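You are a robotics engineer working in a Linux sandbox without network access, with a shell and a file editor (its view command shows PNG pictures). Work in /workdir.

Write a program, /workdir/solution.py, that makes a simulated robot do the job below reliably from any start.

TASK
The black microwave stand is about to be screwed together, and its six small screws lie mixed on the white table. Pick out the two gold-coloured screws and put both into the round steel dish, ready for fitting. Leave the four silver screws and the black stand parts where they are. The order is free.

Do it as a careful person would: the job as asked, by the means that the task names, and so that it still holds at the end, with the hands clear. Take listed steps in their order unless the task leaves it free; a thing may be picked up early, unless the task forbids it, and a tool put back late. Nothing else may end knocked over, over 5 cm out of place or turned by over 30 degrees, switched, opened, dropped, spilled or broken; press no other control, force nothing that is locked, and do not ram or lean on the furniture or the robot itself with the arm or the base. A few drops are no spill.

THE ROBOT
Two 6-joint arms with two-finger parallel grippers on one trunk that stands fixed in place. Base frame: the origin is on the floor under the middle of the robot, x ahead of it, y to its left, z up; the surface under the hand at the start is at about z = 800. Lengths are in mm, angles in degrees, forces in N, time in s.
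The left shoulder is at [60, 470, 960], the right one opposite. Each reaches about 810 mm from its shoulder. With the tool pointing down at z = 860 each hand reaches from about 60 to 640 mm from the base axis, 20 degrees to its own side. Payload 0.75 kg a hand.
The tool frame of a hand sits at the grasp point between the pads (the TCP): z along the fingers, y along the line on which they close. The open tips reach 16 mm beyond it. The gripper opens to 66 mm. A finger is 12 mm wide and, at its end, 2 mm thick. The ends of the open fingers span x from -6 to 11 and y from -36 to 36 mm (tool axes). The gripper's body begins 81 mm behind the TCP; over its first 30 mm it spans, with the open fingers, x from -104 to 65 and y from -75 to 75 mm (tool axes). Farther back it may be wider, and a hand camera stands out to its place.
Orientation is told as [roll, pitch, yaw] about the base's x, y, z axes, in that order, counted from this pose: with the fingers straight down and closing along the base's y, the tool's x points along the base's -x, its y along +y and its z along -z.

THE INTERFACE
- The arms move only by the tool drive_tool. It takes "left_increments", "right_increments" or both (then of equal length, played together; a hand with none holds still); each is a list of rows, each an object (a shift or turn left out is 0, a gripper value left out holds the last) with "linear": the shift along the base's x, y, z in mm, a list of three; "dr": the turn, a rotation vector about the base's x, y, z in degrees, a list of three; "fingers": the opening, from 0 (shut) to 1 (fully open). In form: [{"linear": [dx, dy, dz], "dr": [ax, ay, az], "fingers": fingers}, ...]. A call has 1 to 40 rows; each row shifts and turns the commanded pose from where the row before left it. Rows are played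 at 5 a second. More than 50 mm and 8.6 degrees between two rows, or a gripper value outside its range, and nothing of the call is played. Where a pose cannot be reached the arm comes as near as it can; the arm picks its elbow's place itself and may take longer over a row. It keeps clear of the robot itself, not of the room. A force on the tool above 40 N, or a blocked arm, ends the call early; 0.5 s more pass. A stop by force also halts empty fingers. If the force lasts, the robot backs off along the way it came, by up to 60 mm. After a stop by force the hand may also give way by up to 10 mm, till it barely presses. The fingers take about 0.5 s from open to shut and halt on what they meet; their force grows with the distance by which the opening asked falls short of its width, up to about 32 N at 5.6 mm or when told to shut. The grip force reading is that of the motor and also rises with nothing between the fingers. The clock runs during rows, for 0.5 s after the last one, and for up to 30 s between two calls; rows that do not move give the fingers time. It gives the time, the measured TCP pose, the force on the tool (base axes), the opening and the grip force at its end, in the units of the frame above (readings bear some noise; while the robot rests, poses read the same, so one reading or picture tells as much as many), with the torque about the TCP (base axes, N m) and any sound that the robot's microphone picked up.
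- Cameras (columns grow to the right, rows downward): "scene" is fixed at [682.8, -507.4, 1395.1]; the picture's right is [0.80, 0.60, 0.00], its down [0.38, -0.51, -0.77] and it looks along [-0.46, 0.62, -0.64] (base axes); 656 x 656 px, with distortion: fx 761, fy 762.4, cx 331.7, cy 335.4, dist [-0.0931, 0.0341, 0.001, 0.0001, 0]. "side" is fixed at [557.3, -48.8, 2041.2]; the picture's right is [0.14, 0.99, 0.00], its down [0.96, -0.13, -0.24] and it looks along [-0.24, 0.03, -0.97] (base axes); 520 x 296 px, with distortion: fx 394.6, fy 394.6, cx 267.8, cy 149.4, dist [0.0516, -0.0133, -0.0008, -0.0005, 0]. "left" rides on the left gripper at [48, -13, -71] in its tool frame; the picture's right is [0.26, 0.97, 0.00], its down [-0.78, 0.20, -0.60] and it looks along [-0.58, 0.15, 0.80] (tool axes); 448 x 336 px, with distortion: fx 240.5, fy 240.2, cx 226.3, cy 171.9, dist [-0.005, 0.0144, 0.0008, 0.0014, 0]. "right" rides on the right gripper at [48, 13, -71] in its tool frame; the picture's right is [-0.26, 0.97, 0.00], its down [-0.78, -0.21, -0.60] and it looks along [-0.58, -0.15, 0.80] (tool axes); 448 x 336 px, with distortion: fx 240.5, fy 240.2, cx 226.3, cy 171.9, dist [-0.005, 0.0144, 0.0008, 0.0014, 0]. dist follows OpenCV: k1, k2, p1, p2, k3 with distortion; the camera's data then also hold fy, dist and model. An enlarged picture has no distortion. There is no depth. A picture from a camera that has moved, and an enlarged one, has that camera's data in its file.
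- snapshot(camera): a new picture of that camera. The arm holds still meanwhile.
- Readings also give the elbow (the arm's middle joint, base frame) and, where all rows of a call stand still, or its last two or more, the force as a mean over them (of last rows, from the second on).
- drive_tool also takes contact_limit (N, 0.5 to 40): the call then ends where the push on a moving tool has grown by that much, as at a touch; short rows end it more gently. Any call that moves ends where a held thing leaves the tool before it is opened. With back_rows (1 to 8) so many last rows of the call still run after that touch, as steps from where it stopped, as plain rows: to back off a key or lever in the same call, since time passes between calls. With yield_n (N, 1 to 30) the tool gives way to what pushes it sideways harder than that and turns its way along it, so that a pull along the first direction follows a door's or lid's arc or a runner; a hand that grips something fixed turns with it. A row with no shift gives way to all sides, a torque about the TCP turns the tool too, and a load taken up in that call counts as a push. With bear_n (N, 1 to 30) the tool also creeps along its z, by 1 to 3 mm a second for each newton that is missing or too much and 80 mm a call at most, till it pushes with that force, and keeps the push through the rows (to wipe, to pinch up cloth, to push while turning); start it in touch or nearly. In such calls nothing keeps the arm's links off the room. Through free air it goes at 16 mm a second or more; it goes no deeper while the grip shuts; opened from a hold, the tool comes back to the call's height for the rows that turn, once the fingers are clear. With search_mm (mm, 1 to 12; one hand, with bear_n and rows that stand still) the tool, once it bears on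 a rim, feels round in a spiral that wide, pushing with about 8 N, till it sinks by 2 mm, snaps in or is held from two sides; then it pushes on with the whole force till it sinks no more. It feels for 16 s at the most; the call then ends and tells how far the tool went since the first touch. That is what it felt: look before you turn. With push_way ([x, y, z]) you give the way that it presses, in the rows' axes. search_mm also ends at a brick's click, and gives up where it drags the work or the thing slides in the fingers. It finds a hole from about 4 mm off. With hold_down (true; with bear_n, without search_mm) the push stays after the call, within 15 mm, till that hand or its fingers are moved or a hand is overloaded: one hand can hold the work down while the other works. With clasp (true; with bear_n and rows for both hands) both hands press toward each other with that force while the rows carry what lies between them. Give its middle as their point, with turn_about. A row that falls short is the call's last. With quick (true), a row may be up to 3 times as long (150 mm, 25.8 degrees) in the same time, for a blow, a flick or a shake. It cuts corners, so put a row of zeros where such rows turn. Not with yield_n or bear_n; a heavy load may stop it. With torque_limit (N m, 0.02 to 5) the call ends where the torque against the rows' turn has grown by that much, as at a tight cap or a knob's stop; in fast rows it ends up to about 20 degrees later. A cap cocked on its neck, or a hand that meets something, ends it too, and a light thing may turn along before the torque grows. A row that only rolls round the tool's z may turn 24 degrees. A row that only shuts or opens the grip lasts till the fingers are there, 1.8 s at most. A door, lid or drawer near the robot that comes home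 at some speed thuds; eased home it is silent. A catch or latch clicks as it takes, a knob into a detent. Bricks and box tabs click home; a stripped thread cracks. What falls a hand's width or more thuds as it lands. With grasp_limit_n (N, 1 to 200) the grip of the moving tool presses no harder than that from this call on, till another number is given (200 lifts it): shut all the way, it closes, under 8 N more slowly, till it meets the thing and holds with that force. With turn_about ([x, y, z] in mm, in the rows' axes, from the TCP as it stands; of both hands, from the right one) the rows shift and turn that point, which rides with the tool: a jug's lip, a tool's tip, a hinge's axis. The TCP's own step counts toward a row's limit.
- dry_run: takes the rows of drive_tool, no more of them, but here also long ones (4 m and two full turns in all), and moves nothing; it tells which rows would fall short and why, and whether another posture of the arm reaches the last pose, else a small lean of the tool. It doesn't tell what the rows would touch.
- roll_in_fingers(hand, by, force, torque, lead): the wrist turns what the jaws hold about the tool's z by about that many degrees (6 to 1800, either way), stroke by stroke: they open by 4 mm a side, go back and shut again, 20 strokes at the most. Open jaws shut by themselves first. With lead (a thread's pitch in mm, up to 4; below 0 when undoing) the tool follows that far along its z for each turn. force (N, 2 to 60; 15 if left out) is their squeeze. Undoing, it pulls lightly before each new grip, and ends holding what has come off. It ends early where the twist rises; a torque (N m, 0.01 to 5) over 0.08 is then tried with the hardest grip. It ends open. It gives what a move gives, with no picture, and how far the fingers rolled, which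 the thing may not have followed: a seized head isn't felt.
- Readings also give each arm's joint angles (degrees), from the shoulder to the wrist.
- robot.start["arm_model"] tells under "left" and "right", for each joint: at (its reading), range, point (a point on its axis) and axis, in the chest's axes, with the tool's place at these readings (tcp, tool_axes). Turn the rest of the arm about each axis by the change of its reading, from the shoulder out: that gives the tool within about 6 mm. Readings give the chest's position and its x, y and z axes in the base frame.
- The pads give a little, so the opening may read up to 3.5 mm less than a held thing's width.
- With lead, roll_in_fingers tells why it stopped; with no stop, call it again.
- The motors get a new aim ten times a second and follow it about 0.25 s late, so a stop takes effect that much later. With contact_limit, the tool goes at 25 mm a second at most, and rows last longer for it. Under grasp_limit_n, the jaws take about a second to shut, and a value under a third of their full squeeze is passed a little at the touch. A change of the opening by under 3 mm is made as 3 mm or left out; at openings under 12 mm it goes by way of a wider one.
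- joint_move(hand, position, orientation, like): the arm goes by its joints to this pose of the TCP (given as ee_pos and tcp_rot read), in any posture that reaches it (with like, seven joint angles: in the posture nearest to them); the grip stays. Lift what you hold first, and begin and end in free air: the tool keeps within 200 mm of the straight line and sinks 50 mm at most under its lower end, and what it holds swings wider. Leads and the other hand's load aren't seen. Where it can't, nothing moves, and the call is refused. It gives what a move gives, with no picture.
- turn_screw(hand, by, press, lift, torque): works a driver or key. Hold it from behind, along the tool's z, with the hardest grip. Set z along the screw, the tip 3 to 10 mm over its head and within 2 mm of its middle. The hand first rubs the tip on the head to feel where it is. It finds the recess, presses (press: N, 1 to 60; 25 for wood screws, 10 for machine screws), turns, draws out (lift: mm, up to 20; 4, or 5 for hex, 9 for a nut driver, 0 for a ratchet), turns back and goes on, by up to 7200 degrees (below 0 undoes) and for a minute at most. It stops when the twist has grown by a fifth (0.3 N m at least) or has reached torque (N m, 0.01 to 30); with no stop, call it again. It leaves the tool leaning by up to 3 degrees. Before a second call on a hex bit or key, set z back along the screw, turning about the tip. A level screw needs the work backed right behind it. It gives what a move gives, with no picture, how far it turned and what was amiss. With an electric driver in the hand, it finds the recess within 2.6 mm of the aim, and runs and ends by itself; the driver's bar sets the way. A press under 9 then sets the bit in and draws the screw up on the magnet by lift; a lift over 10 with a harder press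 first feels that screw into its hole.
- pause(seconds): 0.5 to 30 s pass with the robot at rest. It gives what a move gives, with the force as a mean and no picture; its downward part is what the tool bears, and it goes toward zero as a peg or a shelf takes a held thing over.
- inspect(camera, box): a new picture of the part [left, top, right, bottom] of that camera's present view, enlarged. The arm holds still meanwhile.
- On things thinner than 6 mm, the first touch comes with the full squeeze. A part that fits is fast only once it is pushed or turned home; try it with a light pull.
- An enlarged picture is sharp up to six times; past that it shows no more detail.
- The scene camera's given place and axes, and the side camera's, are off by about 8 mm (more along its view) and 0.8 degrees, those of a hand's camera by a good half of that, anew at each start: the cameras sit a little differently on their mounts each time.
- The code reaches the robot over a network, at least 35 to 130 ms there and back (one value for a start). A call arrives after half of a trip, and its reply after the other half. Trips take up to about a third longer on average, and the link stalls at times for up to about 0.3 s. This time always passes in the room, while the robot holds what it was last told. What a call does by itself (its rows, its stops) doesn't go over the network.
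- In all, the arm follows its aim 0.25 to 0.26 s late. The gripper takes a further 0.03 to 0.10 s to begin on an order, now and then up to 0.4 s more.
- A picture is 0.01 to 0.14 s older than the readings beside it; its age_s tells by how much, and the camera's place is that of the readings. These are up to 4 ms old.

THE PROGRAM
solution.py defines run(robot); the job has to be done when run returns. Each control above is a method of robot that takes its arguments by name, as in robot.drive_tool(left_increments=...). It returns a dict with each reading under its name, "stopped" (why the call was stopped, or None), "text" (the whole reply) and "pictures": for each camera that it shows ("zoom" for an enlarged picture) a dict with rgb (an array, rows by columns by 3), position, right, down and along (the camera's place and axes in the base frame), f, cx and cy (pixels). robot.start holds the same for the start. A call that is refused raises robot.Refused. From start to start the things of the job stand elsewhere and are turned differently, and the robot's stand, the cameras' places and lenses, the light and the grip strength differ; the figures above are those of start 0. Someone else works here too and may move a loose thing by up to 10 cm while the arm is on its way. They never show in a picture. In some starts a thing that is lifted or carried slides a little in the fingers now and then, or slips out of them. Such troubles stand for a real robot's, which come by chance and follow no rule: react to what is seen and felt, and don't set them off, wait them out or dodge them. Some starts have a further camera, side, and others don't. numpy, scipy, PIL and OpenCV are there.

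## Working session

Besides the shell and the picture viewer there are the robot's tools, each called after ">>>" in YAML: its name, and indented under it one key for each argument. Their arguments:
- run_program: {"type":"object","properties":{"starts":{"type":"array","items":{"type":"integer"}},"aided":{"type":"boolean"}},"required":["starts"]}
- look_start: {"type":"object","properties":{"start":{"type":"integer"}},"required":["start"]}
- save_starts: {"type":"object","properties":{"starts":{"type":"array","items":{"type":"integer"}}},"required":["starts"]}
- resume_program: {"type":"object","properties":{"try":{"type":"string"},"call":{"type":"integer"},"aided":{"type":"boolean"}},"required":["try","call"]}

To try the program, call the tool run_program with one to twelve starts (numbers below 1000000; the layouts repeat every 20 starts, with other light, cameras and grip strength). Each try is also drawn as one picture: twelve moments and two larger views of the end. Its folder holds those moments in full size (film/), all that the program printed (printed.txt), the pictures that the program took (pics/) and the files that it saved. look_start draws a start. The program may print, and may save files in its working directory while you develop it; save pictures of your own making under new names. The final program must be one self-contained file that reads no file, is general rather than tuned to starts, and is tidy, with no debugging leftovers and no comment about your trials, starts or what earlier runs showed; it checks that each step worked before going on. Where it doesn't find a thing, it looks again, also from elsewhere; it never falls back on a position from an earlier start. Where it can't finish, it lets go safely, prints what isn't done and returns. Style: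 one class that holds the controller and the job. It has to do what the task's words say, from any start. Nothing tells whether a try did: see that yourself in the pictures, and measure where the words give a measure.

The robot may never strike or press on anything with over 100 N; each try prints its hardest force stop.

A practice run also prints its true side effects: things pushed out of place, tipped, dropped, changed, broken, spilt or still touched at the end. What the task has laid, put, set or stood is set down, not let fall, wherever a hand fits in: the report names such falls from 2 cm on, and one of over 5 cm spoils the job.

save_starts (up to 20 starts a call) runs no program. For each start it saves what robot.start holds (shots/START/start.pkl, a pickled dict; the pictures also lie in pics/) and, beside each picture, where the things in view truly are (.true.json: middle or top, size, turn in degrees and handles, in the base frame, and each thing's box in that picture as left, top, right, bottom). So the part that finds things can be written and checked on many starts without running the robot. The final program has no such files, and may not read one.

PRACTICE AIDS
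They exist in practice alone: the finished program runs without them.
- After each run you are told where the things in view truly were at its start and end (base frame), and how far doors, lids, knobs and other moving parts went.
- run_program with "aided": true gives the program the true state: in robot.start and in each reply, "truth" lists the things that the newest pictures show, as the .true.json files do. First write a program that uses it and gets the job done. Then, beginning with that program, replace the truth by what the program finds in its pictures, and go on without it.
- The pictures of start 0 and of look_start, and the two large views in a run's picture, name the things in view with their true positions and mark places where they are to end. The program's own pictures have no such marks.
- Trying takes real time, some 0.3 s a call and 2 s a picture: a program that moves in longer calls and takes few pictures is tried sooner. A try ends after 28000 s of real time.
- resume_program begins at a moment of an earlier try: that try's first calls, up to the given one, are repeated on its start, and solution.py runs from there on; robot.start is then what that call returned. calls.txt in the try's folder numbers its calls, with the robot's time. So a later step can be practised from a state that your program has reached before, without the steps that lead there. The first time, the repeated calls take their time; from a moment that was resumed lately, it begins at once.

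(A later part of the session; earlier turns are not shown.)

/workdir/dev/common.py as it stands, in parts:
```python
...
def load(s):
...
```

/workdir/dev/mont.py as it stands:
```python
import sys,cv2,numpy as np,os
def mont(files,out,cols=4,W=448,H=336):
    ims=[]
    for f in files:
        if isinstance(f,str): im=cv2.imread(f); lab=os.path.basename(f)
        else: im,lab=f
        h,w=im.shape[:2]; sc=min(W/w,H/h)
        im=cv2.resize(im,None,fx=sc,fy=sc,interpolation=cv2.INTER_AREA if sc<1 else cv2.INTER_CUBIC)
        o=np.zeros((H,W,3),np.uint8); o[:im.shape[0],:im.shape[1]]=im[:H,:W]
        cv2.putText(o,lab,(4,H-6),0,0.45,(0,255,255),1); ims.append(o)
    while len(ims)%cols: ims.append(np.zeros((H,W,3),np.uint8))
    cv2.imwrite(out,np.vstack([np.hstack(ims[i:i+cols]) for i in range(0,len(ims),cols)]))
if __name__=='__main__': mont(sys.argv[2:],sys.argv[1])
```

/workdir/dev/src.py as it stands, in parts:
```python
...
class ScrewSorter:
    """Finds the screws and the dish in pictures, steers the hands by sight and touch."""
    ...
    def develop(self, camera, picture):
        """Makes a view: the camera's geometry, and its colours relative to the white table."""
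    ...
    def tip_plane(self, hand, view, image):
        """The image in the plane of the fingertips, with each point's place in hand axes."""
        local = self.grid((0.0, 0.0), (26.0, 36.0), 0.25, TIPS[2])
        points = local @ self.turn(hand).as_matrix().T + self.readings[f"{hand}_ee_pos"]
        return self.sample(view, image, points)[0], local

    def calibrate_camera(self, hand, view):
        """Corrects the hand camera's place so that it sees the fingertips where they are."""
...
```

View /workdir/dev/a.png

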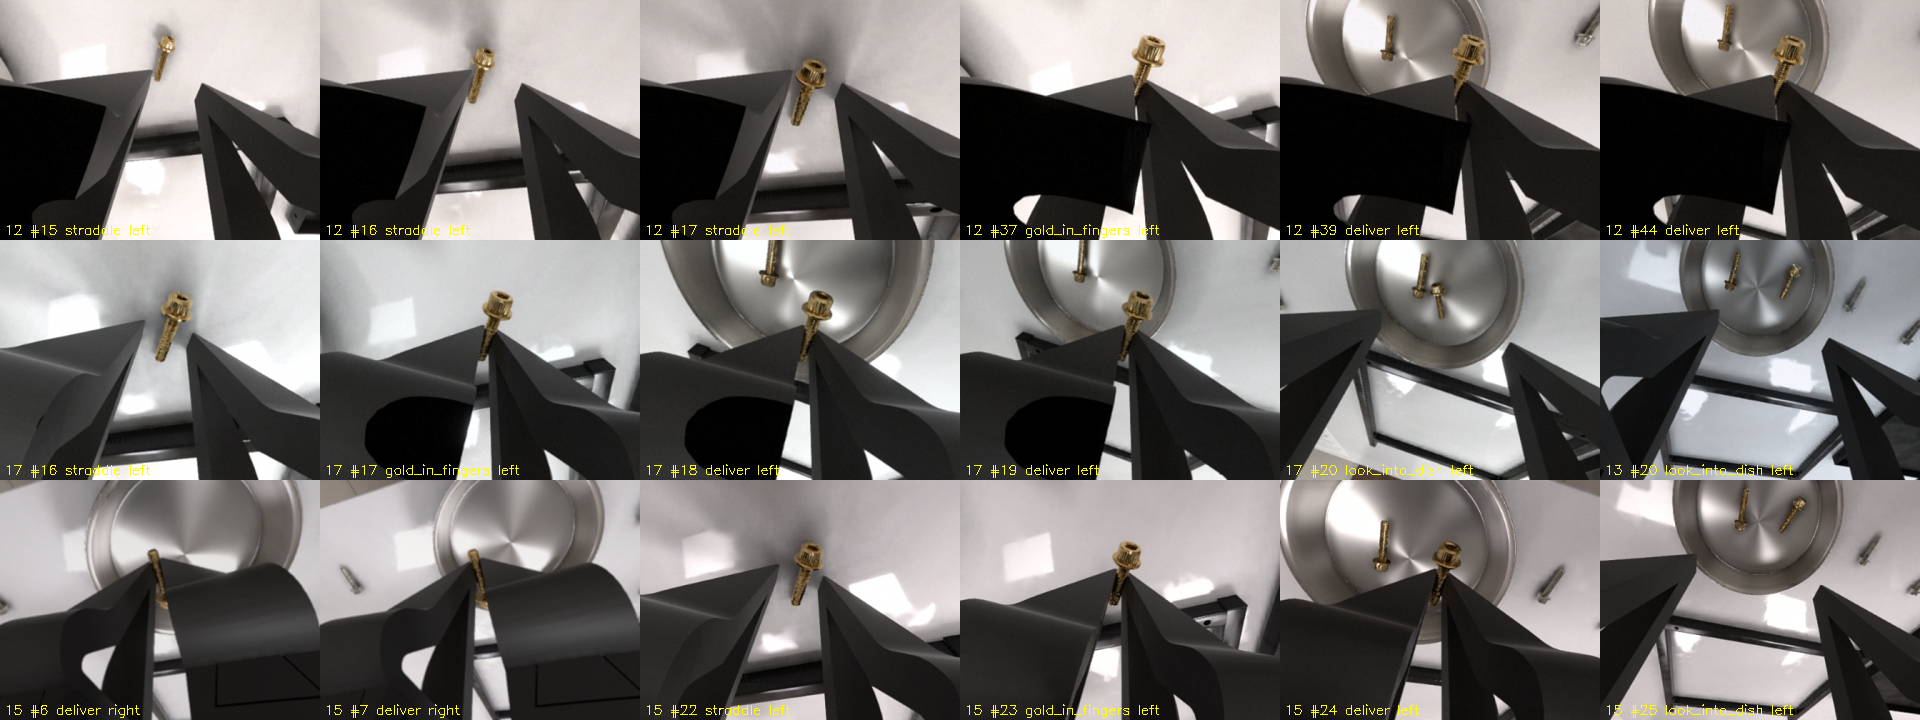

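```bash
cd /workdir && cat dev/src.py && cat dev/wrap.py && ls runs | tail -30
```

```text
"""Puts the two gold screws into the steel dish and leaves everything else alone.

Lengths are in mm and angles in degrees, in the base frame. A hand's "turn" is its
rotation from the fingers-down pose; "hand axes" are the base axes carried along by it.
"""
import itertools
from types import SimpleNamespace

import cv2
import numpy as np
from scipy.spatial.transform import Rotation

# The job.
GOLD_SCREWS = 2
TABLE_Z = 800.0
WORK_MIDDLE, WORK_HALF = (480.0, 0.0), (260.0, 480.0)
SCREW_AXIS_HEIGHT = 5.0
GRIP_OFFSET = 4.0               # from a screw's middle toward its point, clear of the washer
RIM_RADIUS, RIM_HEIGHT = 74.5, 42.0
FLOOR_RADIUS, FLOOR_HEIGHT = 63.5, 14.0

# The robot.
SIDE = {"left": 1.0, "right": -1.0}
FULL_OPENING = 66.0
TIPS = np.array([-2.0, 0.0, -16.0])         # middle of the fingertips from the TCP, hand axes
TIP_CORNER = np.array([-7.0, 0.0, -16.0])   # between the tip corners that the hand camera sees
WRIST_LENGTH = 216.0                        # from the fingertips back to the wrist
EASY_REACH, FULL_REACH = 570.0, 597.0       # from the shoulder to the wrist
UP = np.array([0.0, 0.0, 1.0])

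# How the job is done.
ROUNDS = 10
LOOK_HEIGHT = 115.0
APPROACH_HEIGHTS = (105.0, 58.0, 20.0)
CARRY_HEIGHT = RIM_HEIGHT + 20.0
EMPTY_GRIP, SHANK_GRIP = 2.0, 7.5           # a held shank reads between these openings
FAST, MODERATE, SLOW = 160.0, 80.0, 45.0    # mm/s


class ScrewSorter:
    """Finds the screws and the dish in pictures, steers the hands by sight and touch."""

    def __init__(self, robot):
        self.robot = robot
        self.readings = start = robot.start
        self.fixed_cameras = [name for name in start["pictures"] if name not in SIDE]
        self.shoulder = {hand: np.add(start["chest position"], start["arm_model"][hand]["point"][1])
                         for hand in SIDE}
        self.aim = {hand: (self.tips(hand), self.turn(hand)) for hand in SIDE}
        self.camera_shift = {hand: np.zeros(3) for hand in SIDE}
        self.table = dict.fromkeys(start["pictures"], TABLE_Z)
        self.dish = None
        self.contents = []
        self.misses = []

    # ------------------------------------------------------------------ the job

    def run(self):
        trouble = "no further gold screw could be found and brought there"
        try:
            self.sort()
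        except (self.robot.Refused, RuntimeError) as error:
            trouble = str(error)
        for hand in SIDE:
            try:
                if self.holding(hand):
                    self.put_on_table(hand, self.tips(hand)[:2])
                self.park(hand)
            except (self.robot.Refused, RuntimeError) as error:
                print(f"The {hand} hand could not be cleared: {error}")
        if len(self.contents) < GOLD_SCREWS:
            print(f"Not done: {len(self.contents)} of {GOLD_SCREWS} gold screws "
                  f"were seen in the dish; {trouble}.")

    def sort(self):
        views = [self.develop(name, picture) for name, picture in self.robot.start["pictures"].items()]
        for _ in range(ROUNDS):
            screw = self.survey(views) or self.search()
            if self.dish is None:
                raise RuntimeError("the dish was not found")
            hand = self.choose_hand(screw)
            self.park(self.other(hand))
            self.look_into_dish(hand)
            if screw and len(self.contents) < GOLD_SCREWS and self.pick(hand, screw):
                self.deliver(hand)
            if len(self.contents) >= GOLD_SCREWS:
                return
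            self.park(hand)
            views = [self.look(name) for name in self.fixed_cameras + list(SIDE)]

    def survey(self, views):
        """Updates the dish's place and returns the likeliest gold screw outside it."""
        rims = [self.find_dish(view) for view in views]
        seen = [rim for rim in rims if rim]
        if seen:
            self.dish = max(seen, key=lambda rim: rim.score).middle
        if self.dish is None:
            return None
        loose = [screw for view, rim in zip(views, rims) for screw in self.find_screws(view)
                 if not self.seen_in_dish(view, screw, rim.middle if rim else self.dish)
                 and any(self.grasp_posture(hand, screw) for hand in SIDE)]
        return max(loose, key=lambda screw: screw.strength - self.misses_at(screw), default=None)

    def search(self):
        """Sweeps the table with the hand cameras, from close by and from several sides."""
        for hand, side in SIDE.items():
            self.park(self.other(hand))
            for x, y in ((400, 270), (380, 100), (400, -30), (560, 60), (560, 270)):
                point = np.array([x, side * y, self.table[hand]])
                turn = self.lean_toward(hand, point, 0.0, 190.0)
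                if turn is None:
                    continue
                self.travel(hand, self.above(point, turn, 190.0), turn, FULL_OPENING)
                screw = self.survey([self.look(hand)])
                if screw:
                    return screw
        return None

    def choose_hand(self, screw):
        """Prefers a hand that reaches both the screw and the dish, then the easier grasp."""
        if screw is None:
            return "left" if self.dish[1] > 0 else "right"
        costs = {}
        for hand in SIDE:
            posture = self.grasp_posture(hand, screw)
            if posture:
                costs[hand] = posture.cost + (0.0 if self.dish_spot(hand) else 10.0)
        return min(costs, key=costs.get)

    def look_into_dish(self, hand):
        """Measures the dish's place and notes where gold screws lie in it."""
        for _ in range(3):
            point = np.append(self.dish, self.table[hand] + FLOOR_HEIGHT)
            turn = self.lean_toward(hand, point, 0.0, LOOK_HEIGHT)
            if turn is None:
                return
            self.travel(hand, self.above(point, turn, LOOK_HEIGHT), turn, FULL_OPENING)
            view = self.look(hand)
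            rim = self.find_dish(view)
            if rim is None:
                self.survey([self.look(name) for name in self.fixed_cameras])
                continue
            self.dish = rim.middle
            if np.linalg.norm(rim.middle - point[:2]) < 30.0:
                self.contents = [blob.middle - rim.middle
                                 for blob in self.find_gold(view, FLOOR_HEIGHT)
                                 if np.linalg.norm(blob.middle - rim.middle) < FLOOR_RADIUS + 3.0
                                 and blob.strength > 0.14 and blob.length > 22.0
                                 for _ in range(1 if blob.area < 450.0 else 2)]
                return

    def pick(self, hand, screw):
        """Takes the screw by its shank and lifts it; tells whether it is in the hand."""
        tries = self.misses_at(screw)
        self.misses.append(screw.middle)
        opening = 18.0 if tries % 2 else 24.0
        if not self.straddle(hand, screw, opening):
            return False
        tips, turn = self.aim[hand]
        # A rolled hand stands on one fingertip and has to sink while the fingers close.
        sink = abs(turn.apply([0.0, opening / 2, 0.0])[2])
        self.move(hand, tips + (2.0 - sink / 2) * UP, opening=13.0, rest=1)
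        self.move(hand, tips + (2.0 - sink) * UP, opening=0.0, rest=3)
        if self.holding(hand) and (self.opening(hand) < SHANK_GRIP or tries >= 2):
            self.rise(hand)
            if self.holding(hand) and self.gold_in_fingers(hand):
                self.misses.pop()
                return True
            if self.holding(hand):
                self.set_down(hand, np.append(tips[:2], self.table[hand]), turn)
        self.release(hand)
        return False

    def straddle(self, hand, screw, opening):
        """Comes down in stages, aiming anew at each, until the tips stand beside the shank."""
        stage, lag = 0, np.zeros(3)
        for _ in range(14):
            posture = self.grasp_posture(hand, screw)
            if posture is None:
                return False
            point = np.append(self.grip_point(screw), self.table[hand])
            down = stage == len(APPROACH_HEIGHTS)
            if down:
                if not self.feel_table(hand, point - lag, opening):
                    return False
            else:
                goal = self.above(point, posture.turn, APPROACH_HEIGHTS[stage])
                if stage == 0:
                    self.travel(hand, goal, posture.turn, opening)
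                else:
                    self.move(hand, goal - lag, posture.turn, SLOW, rest=2)
                    lag = np.clip(self.tips(hand) - self.aim[hand][0], -5.0, 5.0) * [1, 1, 0]
            view = self.look(hand)
            self.calibrate_camera(hand, view)
            rim = self.find_dish(view) if stage == 0 else None
            if rim:
                self.dish = rim.middle
            seen = [found for found in self.find_screws(view)
                    if not self.seen_in_dish(view, found, self.dish)]
            if not seen:
                if stage == 0:
                    return False
                stage = 0
                continue
            screw = min(seen, key=lambda found: np.linalg.norm(found.middle - point[:2]))
            skew = abs(screw.axis @ self.turn(hand).apply([0.0, 1.0, 0.0])[:2])
            if down:
                error = self.tips(hand)[:2] - self.grip_point(screw)
                along = error @ screw.axis
                across = np.linalg.norm(error - along * screw.axis)
                if -7.0 < along < 5.0 and across < opening / 2 - 3.0 and skew < 0.35:
                    return True
                self.rise(hand)
                stage = 1
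                continue
            shift = np.linalg.norm(self.grip_point(screw) - point[:2])
            if shift > 25.0:
                stage = 0
            elif shift < (20.0, 12.0, 6.0)[stage] and skew < 0.2:
                stage += 1
        return False

    def feel_table(self, hand, point, opening):
        """Stands the open tips on the table and notes its height; false if they meet a thing."""
        turn = self.aim[hand][1]
        self.move(hand, self.above(point, turn, 4.0), speed=SLOW)
        touched = self.feel_down(hand, point[2] - 15.0)
        slope = np.abs(self.turn(hand).as_matrix()[2])
        height = self.tips(hand)[2] - 5.0 * slope[0] - opening / 2 * slope[1]
        if not touched or height > TABLE_Z + 9.0:
            return False
        self.table[hand] = height
        return True

    def deliver(self, hand):
        """Carries the held screw over the dish, sets it down there and looks at the result."""
        for _ in range(6):
            spot = self.dish_spot(hand)
            if spot is None:
                # Out of this hand's reach: leave the screw where the other one can take it.
                self.put_on_table(hand, (400.0, 0.0))
                return
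            if not self.carry(hand, spot.point[:2], spot.turn):
                return
            expected = self.dish
            rim = self.find_dish(self.look(hand))
            if rim is None:
                self.move(hand, self.above(spot.point, spot.turn, LOOK_HEIGHT), rest=2)
                rim = self.find_dish(self.look(hand))
            if rim is None:
                self.survey([self.look(name) for name in self.fixed_cameras + [self.other(hand)]])
                continue
            self.dish = rim.middle
            spot = self.dish_spot(hand)
            if spot is None or np.linalg.norm(self.dish - expected) > 15.0:
                continue
            if self.set_down(hand, spot.point, spot.turn) or not self.holding(hand):
                self.release(hand)
                self.look_into_dish(hand)
                return
        self.put_on_table(hand, self.tips(hand)[:2])

    def put_on_table(self, hand, near):
        """Lays the held screw on the clear patch of table that is nearest to a point."""
        self.rise(hand)
        views = [self.look(name) for name in self.fixed_cameras + list(SIDE)]
        clear = np.vstack([self.find_clear_table(view) for view in views])
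        for place in clear[np.argsort(np.linalg.norm(clear - near, axis=1))]:
            point = np.append(place, self.table[hand])
            turn = self.lean_toward(hand, point, 0.0)
            if turn is not None:
                if self.carry(hand, place, turn):
                    self.set_down(hand, point, turn)
                break
        else:
            self.feel_down(hand, self.table[hand] - 5.0)
        self.release(hand)

    def set_down(self, hand, point, turn):
        """Lowers the held screw until it rests; tells whether it rests at the point's height."""
        self.move(hand, point + 12.0 * UP, turn, SLOW)
        touched = self.feel_down(hand, point[2] - 8.0)
        return touched and self.tips(hand)[2] < point[2] + 15.0

    def release(self, hand):
        """Takes the weight off the tips, opens them a little and draws them away."""
        self.move(hand, self.aim[hand][0] + 6.0 * UP)
        self.move(hand, self.aim[hand][0], opening=20.0, rest=2)
        self.rise(hand)

    def misses_at(self, screw):
        return int(sum(np.linalg.norm(miss - screw.middle) < 40.0 for miss in self.misses))

    # ----------------------------------------------------------------- planning

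    @staticmethod
    def other(hand):
        return "left" if hand == "right" else "right"

    @staticmethod
    def grip_point(screw):
        return screw.middle - GRIP_OFFSET * screw.axis

    @staticmethod
    def above(point, turn, height):
        """The place so much higher than the point from which the fingers point at it."""
        back = turn.apply(UP)
        return point + back * height / back[..., 2:]

    def stretch(self, hand, tips, turn):
        return np.linalg.norm(tips + turn.apply(WRIST_LENGTH * UP) - self.shoulder[hand], axis=-1)

    def lean_toward(self, hand, point, yaw, height=0.0):
        """The most upright turn that reaches that height above the point, or None."""
        axis = np.cross(point - self.shoulder[hand], UP)
        axis /= np.linalg.norm(axis)
        for lean in range(0, 37, 2):
            turn = (Rotation.from_rotvec(lean * axis, degrees=True)
                    * Rotation.from_euler("z", yaw, degrees=True))
            limit = np.interp(lean, (10, 36), (EASY_REACH, FULL_REACH))
            if self.stretch(hand, self.above(point, turn, height), turn) < limit:
                return turn
        return None

    def grasp_posture(self, hand, screw):
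        """The turn across the screw that best trades lean, reach and room beside the dish."""
        yaw = (np.degrees(np.arctan2(screw.axis[1], screw.axis[0])) + 90.0 + 35.0 * SIDE[hand]) % 180.0
        yaw -= 90.0 + 35.0 * SIDE[hand]
        angles = np.array(list(itertools.product([yaw], range(-36, 37, 3), range(-24, 25, 3))))
        turns = Rotation.from_euler("ZYX", angles, degrees=True)
< truncated lines 332-421 >
..., turn, opening):
        """Brings the empty hand to a place in free air."""
        for _ in range(3):
            self.rise(hand)
            if self.move(hand, tips, turn, FAST, opening, rest=3):
                return
        raise RuntimeError(f"the {hand} arm is blocked")

    def carry(self, hand, place, turn):
        """Takes the held screw across at a steady height; tells whether it is still held."""
        while self.holding(hand):
            self.rise(hand)
            goal = np.append(place, self.table[hand] + CARRY_HEIGHT + 4.0)
            self.move(hand, goal, turn, rest=2)
            break
        return self.holding(hand)

    def park(self, hand):
        place = np.array([350.0, 270.0 * SIDE[hand], TABLE_Z + 215.0])
        if np.linalg.norm(self.aim[hand][0] - place) > 5.0:
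            self.travel(hand, place, Rotation.identity(), FULL_OPENING)

    # ------------------------------------------------------------------- seeing

    def look(self, camera):
        return self.develop(camera, self.robot.snapshot(camera=camera)["pictures"][camera])

    def develop(self, camera, picture):
        """Makes a view: the camera's geometry, and its colours relative to the white table."""
        view = SimpleNamespace(
            camera=camera, table=self.table[camera], position=np.array(picture["position"], float),
            axes=np.array([picture["right"], picture["down"], picture["along"]], float),
            lens=np.array([[picture["f"], 0.0, picture["cx"]],
                           [0.0, picture.get("fy", picture["f"]), picture["cy"]], [0.0, 0.0, 1.0]]),
            distortion=np.array(picture.get("dist", np.zeros(5)), float))
        if camera in SIDE:
            view.position += self.turn(camera).apply(self.camera_shift[camera])
        rgb = cv2.GaussianBlur(np.asarray(picture["rgb"], np.float32), (0, 0), 0.7) + 0.5
        colours, inside = self.sample(view, rgb, self.grid(WORK_MIDDLE, (180.0, 450.0), 5.0, view.table))
        colours = colours[inside] if inside.sum() > 50 else rgb[::4, ::4].reshape(-1, 3)
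        bright = colours[colours.mean(axis=1) > 0.6 * np.percentile(colours.mean(axis=1), 90)]
        unclipped = bright[bright.max(axis=1) < 250.0]
        white = unclipped if len(unclipped) > 30 else bright
        rgb /= np.median(white / white.mean(axis=1, keepdims=True), axis=0) * np.median(bright.mean(axis=1))
        warm = rgb[..., :2].mean(axis=2)
        view.rgb, view.grey = rgb, rgb.mean(axis=2)
        view.yellow = (warm - rgb[..., 2]) / (warm + rgb[..., 2] + 0.25)
        return view

    @staticmethod
    def grid(middle, half, step, z):
        x, y = np.meshgrid(np.arange(-half[0], half[0], step) + middle[0],
                           np.arange(-half[1], half[1], step) + middle[1], indexing="ij")
        return np.stack([x, y, np.full_like(x, z)], axis=-1)

    @staticmethod
    def sample(view, image, points):
        """The image's values at a grid of points in space, and which of them are in the picture."""
        local = (points - view.position) @ view.axes.T
        depth = np.maximum(local[..., 2], 1e-3)
        x, y = local[..., 0] / depth, local[..., 1] / depth
        r2 = np.minimum(x * x + y * y, 2.5)
        k1, k2, p1, p2, k3 = view.distortion
        bulge = 1 + r2 * (k1 + r2 * (k2 + r2 * k3))
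        u = view.lens[0, 0] * (x * bulge + 2 * p1 * x * y + p2 * (r2 + 2 * x * x)) + view.lens[0, 2]
        v = view.lens[1, 1] * (y * bulge + p1 * (r2 + 2 * y * y) + 2 * p2 * x * y) + view.lens[1, 2]
        inside = (r2 < 2.5) & (u >= 0) & (u <= image.shape[1] - 1) & (v >= 0) & (v <= image.shape[0] - 1)
        u, v = (np.where(inside, value, -9.0).astype(np.float32) for value in (u, v))
        return cv2.remap(image, u, v, cv2.INTER_LINEAR), inside

    @staticmethod
    def ground(view, pixels, z):
        """Where the rays through these pixels meet the level plane at z."""
        flat = cv2.undistortPoints(np.array(pixels, float).reshape(-1, 1, 2), view.lens, view.distortion)
        rays = np.c_[flat.reshape(-1, 2), np.ones(len(flat))] @ view.axes
        return (view.position + rays * (z - view.position[2]) / np.minimum(rays[:, 2:], -1e-3))[:, :2]

    def find_gold(self, view, height):
        """Measures the brass-coloured blobs as if they lay that high above the table."""
        z = view.table + height + SCREW_AXIS_HEIGHT
        count, labels, stats, centroids = cv2.connectedComponentsWithStats((view.yellow > 0.065).astype(np.uint8))
        blobs = []
        for label in range(1, count):
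            if not 5 <= stats[label, cv2.CC_STAT_AREA] <= 8000:
                continue
            place = self.ground(view, centroids[label], z)[0]
            if np.any(np.abs(place - WORK_MIDDLE) > WORK_HALF):
                continue
            mask = labels == label
            strength = np.percentile(view.yellow[mask], 90)
            red, green, blue = view.rgb[mask].mean(axis=0)
            if strength < 0.09 or green < 0.18 or not 0.25 < (red - green) / (red - blue) < 0.5:
                continue
            points = self.grid(place, (45.0, 45.0), 0.5, z)
            points = points[self.sample(view, view.yellow * mask, points)[0] > 0.45 * strength][:, :2]
            if len(points) < 100:
                continue
            mean = points.mean(axis=0)
            axes = np.linalg.svd(points - mean, full_matrices=False)[2]
            along, across = axes @ (points - mean).T
            centre = (along.min() + along.max()) / 2
            headward = 1.0 if across[along > centre].std() > across[along <= centre].std() else -1.0
            blobs.append(SimpleNamespace(
                middle=mean + centre * axes[0], axis=headward * axes[0], length=np.ptp(along),
                width=np.ptp(across), area=0.25 * len(points), strength=strength))
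        return blobs

    def find_screws(self, view):
        """The gold screws on the table; each one's axis points toward its head."""
        return [blob for blob in self.find_gold(view, 0.0)
                if 22.0 < blob.length < 56.0 and 4.0 < blob.width < 24.0]

    @staticmethod
    def seen_in_dish(view, screw, dish):
        """Whether the line of sight to the screw passes through the dish's mouth."""
        part = (RIM_HEIGHT - SCREW_AXIS_HEIGHT) / (view.position[2] - view.table - SCREW_AXIS_HEIGHT)
        crossing = screw.middle + part * (view.position[:2] - screw.middle)
        return np.linalg.norm(crossing - dish) < RIM_RADIUS - 4.0 and np.linalg.norm(screw.middle - dish) < RIM_RADIUS

    def find_dish(self, view):
        """The place where the circles of the dish's rim and floor both fit, or None."""
        rim, points = self.match_circle(view, RIM_RADIUS, RIM_HEIGHT)
        floor, _ = self.match_circle(view, FLOOR_RADIUS, FLOOR_HEIGHT)
        score = (2 * rim + cv2.dilate(floor, np.ones((5, 5), np.uint8))) / 3
        best = np.unravel_index(np.argmax(score), score.shape)
        rival = score[np.linalg.norm(points - points[best], axis=-1) > 15.0].max()
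        if score[best] < max(0.25, rival + 0.05):
            return None
        return SimpleNamespace(middle=points[best][:2], score=score[best])

    def match_circle(self, view, radius, height, step=1.5):
        """For each place, the share of a level circle around it that runs along edges."""
        points = self.grid(WORK_MIDDLE, WORK_HALF, step, view.table + height)
        grey, inside = self.sample(view, view.grey, points)
        grey = cv2.GaussianBlur(np.log(grey + 0.1), (0, 0), 0.6)
        inside = cv2.erode(inside.astype(np.uint8), np.ones((7, 7), np.uint8))
        gx, gy = (cv2.Scharr(grey, cv2.CV_32F, *order) * inside / 32 for order in ((0, 1), (1, 0)))
        cos2, sin2, energy = (cv2.GaussianBlur(term, (0, 0), 1.0)
                              for term in (gx * gx - gy * gy, 2 * gx * gy, gx * gx + gy * gy))
        size = np.hypot(cos2, sin2) + 1e-9
        clarity, cos2, sin2 = size / (energy + 0.02 ** 2), cos2 / size, sin2 / size
        radii = radius / step * np.linspace(0.96, 1.04, 5)
        pad, (rows, columns) = int(radii[-1]) + 2, grey.shape
        votes = np.zeros((len(radii), rows + 2 * pad, columns + 2 * pad), np.float32)
        angles = np.radians(np.arange(0, 180, 6, dtype=np.float32))
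        for angle in angles:
            edges = clarity * np.exp(12 * (cos2 * np.cos(2 * angle) + sin2 * np.sin(2 * angle) - 1))
            for (layer, reach), sign in itertools.product(zip(votes, radii), (1, -1)):
                i, j = (pad + round(sign * reach * part) for part in (np.cos(angle), np.sin(angle)))
                layer[i:i + rows, j:j + columns] += edges
        return votes.max(axis=0)[pad:-pad, pad:-pad] / (2 * len(angles)), points

    def find_clear_table(self, view):
        """Places with only plain, bright table around them, well away from the dish."""
        points = self.grid(WORK_MIDDLE, WORK_HALF, 2.0, view.table)
        grey, _ = self.sample(view, view.grey, points)
        yellow, _ = self.sample(view, view.yellow, points)
        dents = cv2.morphologyEx(grey, cv2.MORPH_BLACKHAT, np.ones((11, 11), np.uint8))
        plain = (grey > 0.7) & (dents < 0.15) & (yellow < 0.025)
        plain &= np.linalg.norm(points[..., :2] - self.dish, axis=-1) > RIM_RADIUS + 10.0
        clear = cv2.distanceTransform(plain.astype(np.uint8), cv2.DIST_L2, 3) * 2.0 > 45.0
        return points[::4, ::4][clear[::4, ::4]][:, :2]

    def tip_plane(self, hand, view, image):
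        """The image in the plane of the fingertips, with each point's place in hand axes."""
        local = self.grid((0.0, 0.0), (26.0, 36.0), 0.25, TIPS[2])
        points = local @ self.turn(hand).as_matrix().T + self.readings[f"{hand}_ee_pos"]
        return self.sample(view, image, points)[0], local

    def calibrate_camera(self, hand, view):
        """Corrects the hand camera's place so that it sees the fingertips where they are."""
        grey, local = self.tip_plane(hand, view, view.grey)
        yellow, _ = self.tip_plane(hand, view, view.yellow)
        finger, table = np.percentile(grey, (15, 75))
        dark = ((grey < 0.55 * finger + 0.45 * table) & (yellow < 0.065)).astype(np.uint8)
        _, labels = cv2.connectedComponents(cv2.morphologyEx(dark, cv2.MORPH_OPEN, np.ones((3, 3), np.uint8)))
        corners = []
        for side in (-1.0, 1.0):
            root = labels[(local[..., 0] > 15.0) & (side * local[..., 1] > 24.0) & (labels > 0)]
            if len(root) == 0:
                return
            outline = local[labels == np.bincount(root).argmax()]
            corners.append(outline[np.argmin(outline[:, 0] + 0.7 * side * outline[:, 1])])
        gap = corners[1] - corners[0]
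        correction = TIP_CORNER - np.mean(corners, axis=0)
        if (abs(gap[0]) < 2.0 and abs(gap[1] - self.opening(hand) - 1.0) < 4.0
                and np.linalg.norm(self.camera_shift[hand] + correction) < 14.0):
            self.camera_shift[hand] += correction
            view.position += self.turn(hand).apply(correction)

    def gold_in_fingers(self, hand):
        view = self.look(hand)
        yellow, local = self.tip_plane(hand, view, view.yellow)
        return np.mean(yellow[np.abs(local[..., 1]) < 8.0] > 0.12) > 0.04


def run(robot):
    ScrewSorter(robot).run()

# ---------------- development recorder (not part of the final program)
import pickle as _pickle, traceback as _tb
def _fmt(v):
    if isinstance(v, Rotation): return 'R' + str(v.as_euler('xyz', degrees=True).round(0).tolist())
    if isinstance(v, SimpleNamespace):
        if hasattr(v, 'grey'): return 'view:' + v.camera
        return '{' + ' '.join(f'{k}={_fmt(x)}' for k, x in vars(v).items()) + '}'
    if isinstance(v, np.ndarray): return str(np.round(v.astype(float), 2 if np.abs(v).max() <= 1 else 1).tolist()) if 0 < v.size < 7 else f'arr{v.shape}'
    if isinstance(v, (list, tuple)): return '[' + ', '.join(map(_fmt, v)) + ']'
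    if isinstance(v, (float, np.floating)): return f'{v:.2f}'
    return str(v)
class _Rec:
    def __init__(s, robot):
        s.r = robot; s.start = robot.start; s.Refused = robot.Refused; s.f = open('trace.txt', 'w'); s.log = []; s.last = robot.start; s.stack = []
        s.fmax = 0; s.stops = []
    def w(s, t): s.f.write('  ' * len(s.stack) + t + '\n'); s.f.flush()
    def drive_tool(s, **k):
        r = s.last = s.r.drive_tool(**k); h = 'left' if 'left_increments' in k else 'right'
        if r['stopped']: s.stops.append((r['time_s'], r['stopped'][:110]))
        return r
    def snapshot(s, camera):
        r = s.r.snapshot(camera=camera)
        s.log.append(('/'.join(s.stack), camera, r['pictures'][camera], {k: v for k, v in s.last.items() if k != 'pictures'}, r.get('truth', [])))
        s.w(f'PIC {len(s.log) - 1} {camera} ' + ' '.join(f"{t['name'][-4:]}{[int(x) for x in t['centre']]}" for t in r.get('truth', []) if t['name'] in ('screw', 'steel parts dish')))
        return r
    def __getattr__(s, n): return getattr(s.r, n)
def _trace(rec, cls):
    for n in 'survey search look_into_dish pick straddle feel_table deliver put_on_table set_down release carry park move find_dish find_gold calibrate_camera gold_in_fingers pull_clear resync'.split():
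        if not hasattr(cls, n): continue
        def mk(n, fn):
            def g(self, *a, **k):
                leaf = n in ('move', 'find_dish', 'find_gold', 'calibrate_camera')
                if not leaf: rec.w(f'> {n} {_fmt(a)}'); rec.stack.append(n)
                try: out = fn(self, *a, **k)
                finally:
                    if not leaf: rec.stack.pop()
                if n == 'move':
                    h = a[0]; r = self.readings
                    rec.w(f"mv {h[0]} t={r['time_s']} aim{_fmt(self.aim[h])} lag{_fmt(self.tips(h) - self.aim[h][0])} z={self.tips(h)[2]:.1f} F{r[h + '_contact_force']} w={r[h + '_grip_width']} g={r[h + '_gripper_force']} {r['stopped'] or ''}")
                elif n == 'calibrate_camera': rec.w(f'cal {_fmt(self.camera_shift[a[0]])}')
                elif leaf: rec.w(f'{n} {a[0].camera} {_fmt(out)}')
                elif n == 'look_into_dish': rec.w(f'< {n} {_fmt(self.contents)}')
                elif out is not None: rec.w(f'< {n} {_fmt(out)}')
                return out
            return g
        setattr(cls, n, mk(n, getattr(cls, n)))
def _setup(job, rec): pass
def run(robot):
    rec = _Rec(robot)
    class Job(ScrewSorter): pass
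    _trace(rec, Job)
    try:
        job = Job(rec); job = _setup(job, rec) or job; job.run()
        print('in dish', len(job.contents), 'misses', len(job.misses), 'pics', len(rec.log), 'stops', rec.stops)
    except Exception: rec.w(_tb.format_exc()); print(_tb.format_exc()[-700:])
    _pickle.dump(rec.log, open('log.pkl', 'wb'))
002_start0
003_start1
003_start10
003_start2
003_start3
003_start4
003_start9
005_start21
005_start5
006_start11
006_start12
006_start13
006_start14
006_start15
006_start16
006_start17
006_start18
006_start19
006_start6
006_start7
006_start8
```

```bash
cd /workdir && sed -n 325,425p dev/src.py; cat dev/pics.py dev/common.py
```

```text
    def grasp_posture(self, hand, screw):
        """The turn across the screw that best trades lean, reach and room beside the dish."""
        yaw = (np.degrees(np.arctan2(screw.axis[1], screw.axis[0])) + 90.0 + 35.0 * SIDE[hand]) % 180.0
        yaw -= 90.0 + 35.0 * SIDE[hand]
        angles = np.array(list(itertools.product([yaw], range(-36, 37, 3), range(-24, 25, 3))))
        turns = Rotation.from_euler("ZYX", angles, degrees=True)
        point = np.append(self.grip_point(screw), self.table[hand])
        stretch = np.maximum(self.stretch(hand, point, turns),
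                             self.stretch(hand, self.above(point, turns, APPROACH_HEIGHTS[0]), turns))
        # The outer faces of the wedge-shaped fingers, against the flared wall of the dish.
        faces = np.array([(x * (6.0 + 0.43 * z), y * (14.0 + 0.45 * z), z)
                          for x in (-1, 0, 1) for y in (-1, 1) for z in range(0, 61, 4)])
        faces = np.einsum("nij,kj->nki", turns.as_matrix(), faces)
        wall = np.interp(faces[..., 2], (0.0, RIM_HEIGHT, RIM_HEIGHT + 20.0), (FLOOR_RADIUS, RIM_RADIUS, 30.0))
        room = (np.linalg.norm(faces[..., :2] + point[:2] - self.dish, axis=-1) - wall).min(axis=1)
        cost = ((angles[:, 1] / 25.0) ** 2 + (angles[:, 2] / 12.0) ** 2
                + (np.maximum(stretch - EASY_REACH, 0.0) / 20.0) ** 2
                + (np.maximum(6.0 - room, 0.0) / 6.0) ** 2)
        cost[stretch > FULL_REACH] = np.inf
        best = int(np.argmin(cost))
        return SimpleNamespace(turn=turns[best], cost=cost[best]) if np.isfinite(cost[best]) else None

    def dish_spot(self, hand):
        """A place on the dish's floor within reach and apart from what lies there, or None."""
        def merit(offset):
            gap = min([np.linalg.norm(offset - taken) for taken in self.contents] + [42.0])
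            return gap - 0.2 * np.linalg.norm(self.dish + offset - self.shoulder[hand][:2])

        angles = np.radians(np.arange(0, 360, 15))
        for offset in sorted(24.0 * np.c_[np.cos(angles), np.sin(angles)], key=merit, reverse=True):
            point = np.append(self.dish + offset, self.table[hand] + FLOOR_HEIGHT)
            turn = self.lean_toward(hand, point, 0.0)
            if turn is not None:
                return SimpleNamespace(point=point, turn=turn)
        return None

    # ------------------------------------------------------------------- moving

    def turn(self, hand):
        return Rotation.from_euler("xyz", self.readings[f"{hand}_tcp_rot"], degrees=True)

    def tips(self, hand):
        return self.readings[f"{hand}_ee_pos"] + self.turn(hand).apply(TIPS)

    def opening(self, hand):
        return self.readings[f"{hand}_grip_width"]

    def holding(self, hand):
        return EMPTY_GRIP < self.opening(hand) < 15.0 and self.readings[f"{hand}_gripper_force"] > 5.0

    def move(self, hand, tips, turn=None, speed=MODERATE, opening=None, rest=0):
        """Commands the fingertips along a straight line; tells whether the move ran to its end."""
        old_tips, old_turn = self.aim[hand]
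        turn = old_turn if turn is None else turn
        shift = tips - turn.apply(TIPS) - old_tips + old_turn.apply(TIPS)
        spin = (turn * old_turn.inv()).as_rotvec(degrees=True)
        count = int(np.clip(max(np.linalg.norm(shift) * 5.0 / speed, np.linalg.norm(spin) / 7.0), 0, 35)) + 1
        rows = [{"linear": (shift / count).tolist(), "dr": (spin / count).tolist()} for _ in range(count)]
        if opening is not None:
            rows[0]["fingers"] = opening / FULL_OPENING
        self.readings = self.robot.drive_tool(**{f"{hand}_increments": rows + [{}] * rest})
        if not self.readings["stopped"]:
            self.aim[hand] = (tips, turn)
            return True
        # After a stop the command lies on the line, as far along as the hand got.
        way = tips - old_tips
        part = np.clip((self.tips(hand) - old_tips) @ way / max(way @ way, 1e-6), -20.0, 1.0)
        self.aim[hand] = (old_tips + part * way,
                          Rotation.from_rotvec(max(part, 0.0) * spin, degrees=True) * old_turn)
        return False

    def feel_down(self, hand, lowest):
        """Lowers the hand in small steps until it stops following; false if it meets nothing."""
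        for _ in range(60):
            before = self.tips(hand)[2]
            if before < lowest:
                break
            if not self.move(hand, self.aim[hand][0] - 3.0 * UP):
                return True
            height = self.tips(hand)[2]
            if before - height < 1.0 and height - self.aim[hand][0][2] > 8.0:
                return True
        return False

    def rise(self, hand):
        """Draws the hand back along its fingers until the tips are higher than the dish."""
        for _ in range(4):
            missing = self.table[hand] + CARRY_HEIGHT - self.tips(hand)[2]
            if missing < 8.0:
                return
            tips, turn = self.aim[hand]
            slack = max(self.tips(hand)[2] + 14.0 - tips[2], 0.0)
            self.move(hand, self.above(tips, turn, missing + slack), rest=1)
        raise RuntimeError(f"the {hand} hand does not come up")

    def travel(self, hand, tips, turn, opening):
        """Brings the empty hand to a place in free air."""
        for _ in range(3):
            self.rise(hand)
            if self.move(hand, tips, turn, FAST, opening, rest=3):
                return
import sys,pickle; sys.path.insert(0,'/workdir/dev')
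from mont import mont
f=[]
for a in sys.argv[1:]:
    run,sel=a.split(':'); log=pickle.load(open(f'/workdir/runs/{run}/log.pkl','rb'))
    for part in sel.split(','):
        lo,_,hi=part.partition('-')
        for i in range(int(lo),int(hi or lo)+1):
            if i<len(log): tag,c,p,r,t=log[i]; f.append((p['rgb'][:,:,::-1].copy(),f"{run.split('start')[1]} #{i} {tag.split('/')[-1]} {c}"))
mont(f,'/workdir/dev/a.png',min(6,len(f)),320,240)
import pickle, json, glob, os, numpy as np, cv2
def load(s):
    d=pickle.load(open(f'/workdir/shots/{s}/start.pkl','rb'))
    th={}
    for f in glob.glob(f'/workdir/shots/{s}/pics/*.true.json'):
        cam=os.path.basename(f).split('_')[1].split('.')[0]
        for t in json.load(open(f))['things']:
            k=(t['name'],tuple(t['centre']))
            e=th.setdefault(k,dict(t,boxes={}))
            if 'box' in t: e['boxes'][cam]=t['box']
    return d,list(th.values())
def K(p): return np.array([[p['f'],0,p['cx']],[0,p.get('fy',p['f']),p['cy']],[0,0,1.]])
def Rm(p): return np.array([p['right'],p['down'],p['along']],float)
def proj(p,P):
    P=(np.atleast_2d(P)-p['position'])@Rm(p).T
    return cv2.projectPoints(P,np.zeros(3),np.zeros(3),K(p),np.array(p.get('dist',np.zeros(5)),float))[0].reshape(-1,2)
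def back(p,uv,z):
    n=cv2.undistortPoints(np.array(uv,float).reshape(-1,1,2),K(p),np.array(p.get('dist',np.zeros(5)),float)).reshape(-1,2)
    d=np.c_[n,np.ones(len(n))]@Rm(p)
    return p['position']+d*((z-p['position'][2])/d[:,2:3])
def allpics(runs='runs/003_start*',shots=True):
    if shots:
      for s in sorted(int(x) for x in os.listdir('/workdir/shots')):
        d,th=load(s)
        for c,p in d['pictures'].items(): yield s,'start',c,p,d,th
    for f in sorted(glob.glob('/workdir/'+runs+'/log.pkl')):
        s=int(f.split('start')[1].split('/')[0])
        for tag,c,p,r,t in pickle.load(open(f,'rb')): yield s,tag,c,p,r,t
```

```bash
cd /workdir && cat dev/mont.py && cat > dev/cal.py <<'E'
import sys,glob,pickle,importlib,numpy as np,cv2
sys.path.insert(0,'/workdir/dev')
import src
from mont import mont
from common import load
class R: pass
def job_for(s):
    r=R(); r.start=load(s%40)[0]; return src.ScrewSorter(r)
def straddle_pics(pat):
    for f in sorted(glob.glob('/workdir/runs/'+pat+'/log.pkl')):
        s=int(f.split('start')[1].split('/')[0])
        for i,(tag,c,p,r,t) in enumerate(pickle.load(open(f,'rb'))):
            if tag.endswith('straddle'): yield s,i,c,p,r,t
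if __name__=='__main__':
    fr=[];seen=set()
    for s,i,c,p,r,t in straddle_pics('00[56]*'):
        if (s,c) in seen: continue
        seen.add((s,c))
        j=job_for(s); j.readings=r; v=j.develop(c,p)
        g,local=j.tip_plane(c,v,v.rgb)
        j.calibrate_camera(c,v)
        im=np.clip(g[::-1,::-1,::-1]*200,0,255).astype(np.uint8)
        fr.append((im.copy(),f"{s} {c[0]} {j.camera_shift[c][:2].round(0)}"))
    mont(fr,'/workdir/dev/a.png',6,288,208)
E
python3 dev/cal.py
```

```text
import sys,cv2,numpy as np,os
def mont(files,out,cols=4,W=448,H=336):
    ims=[]
    for f in files:
        if isinstance(f,str): im=cv2.imread(f); lab=os.path.basename(f)
        else: im,lab=f
        h,w=im.shape[:2]; sc=min(W/w,H/h)
        im=cv2.resize(im,None,fx=sc,fy=sc,interpolation=cv2.INTER_AREA if sc<1 else cv2.INTER_CUBIC)
        o=np.zeros((H,W,3),np.uint8); o[:im.shape[0],:im.shape[1]]=im[:H,:W]
        cv2.putText(o,lab,(4,H-6),0,0.45,(0,255,255),1); ims.append(o)
    while len(ims)%cols: ims.append(np.zeros((H,W,3),np.uint8))
    cv2.imwrite(out,np.vstack([np.hstack(ims[i:i+cols]) for i in range(0,len(ims),cols)]))
if __name__=='__main__': mont(sys.argv[2:],sys.argv[1])
```

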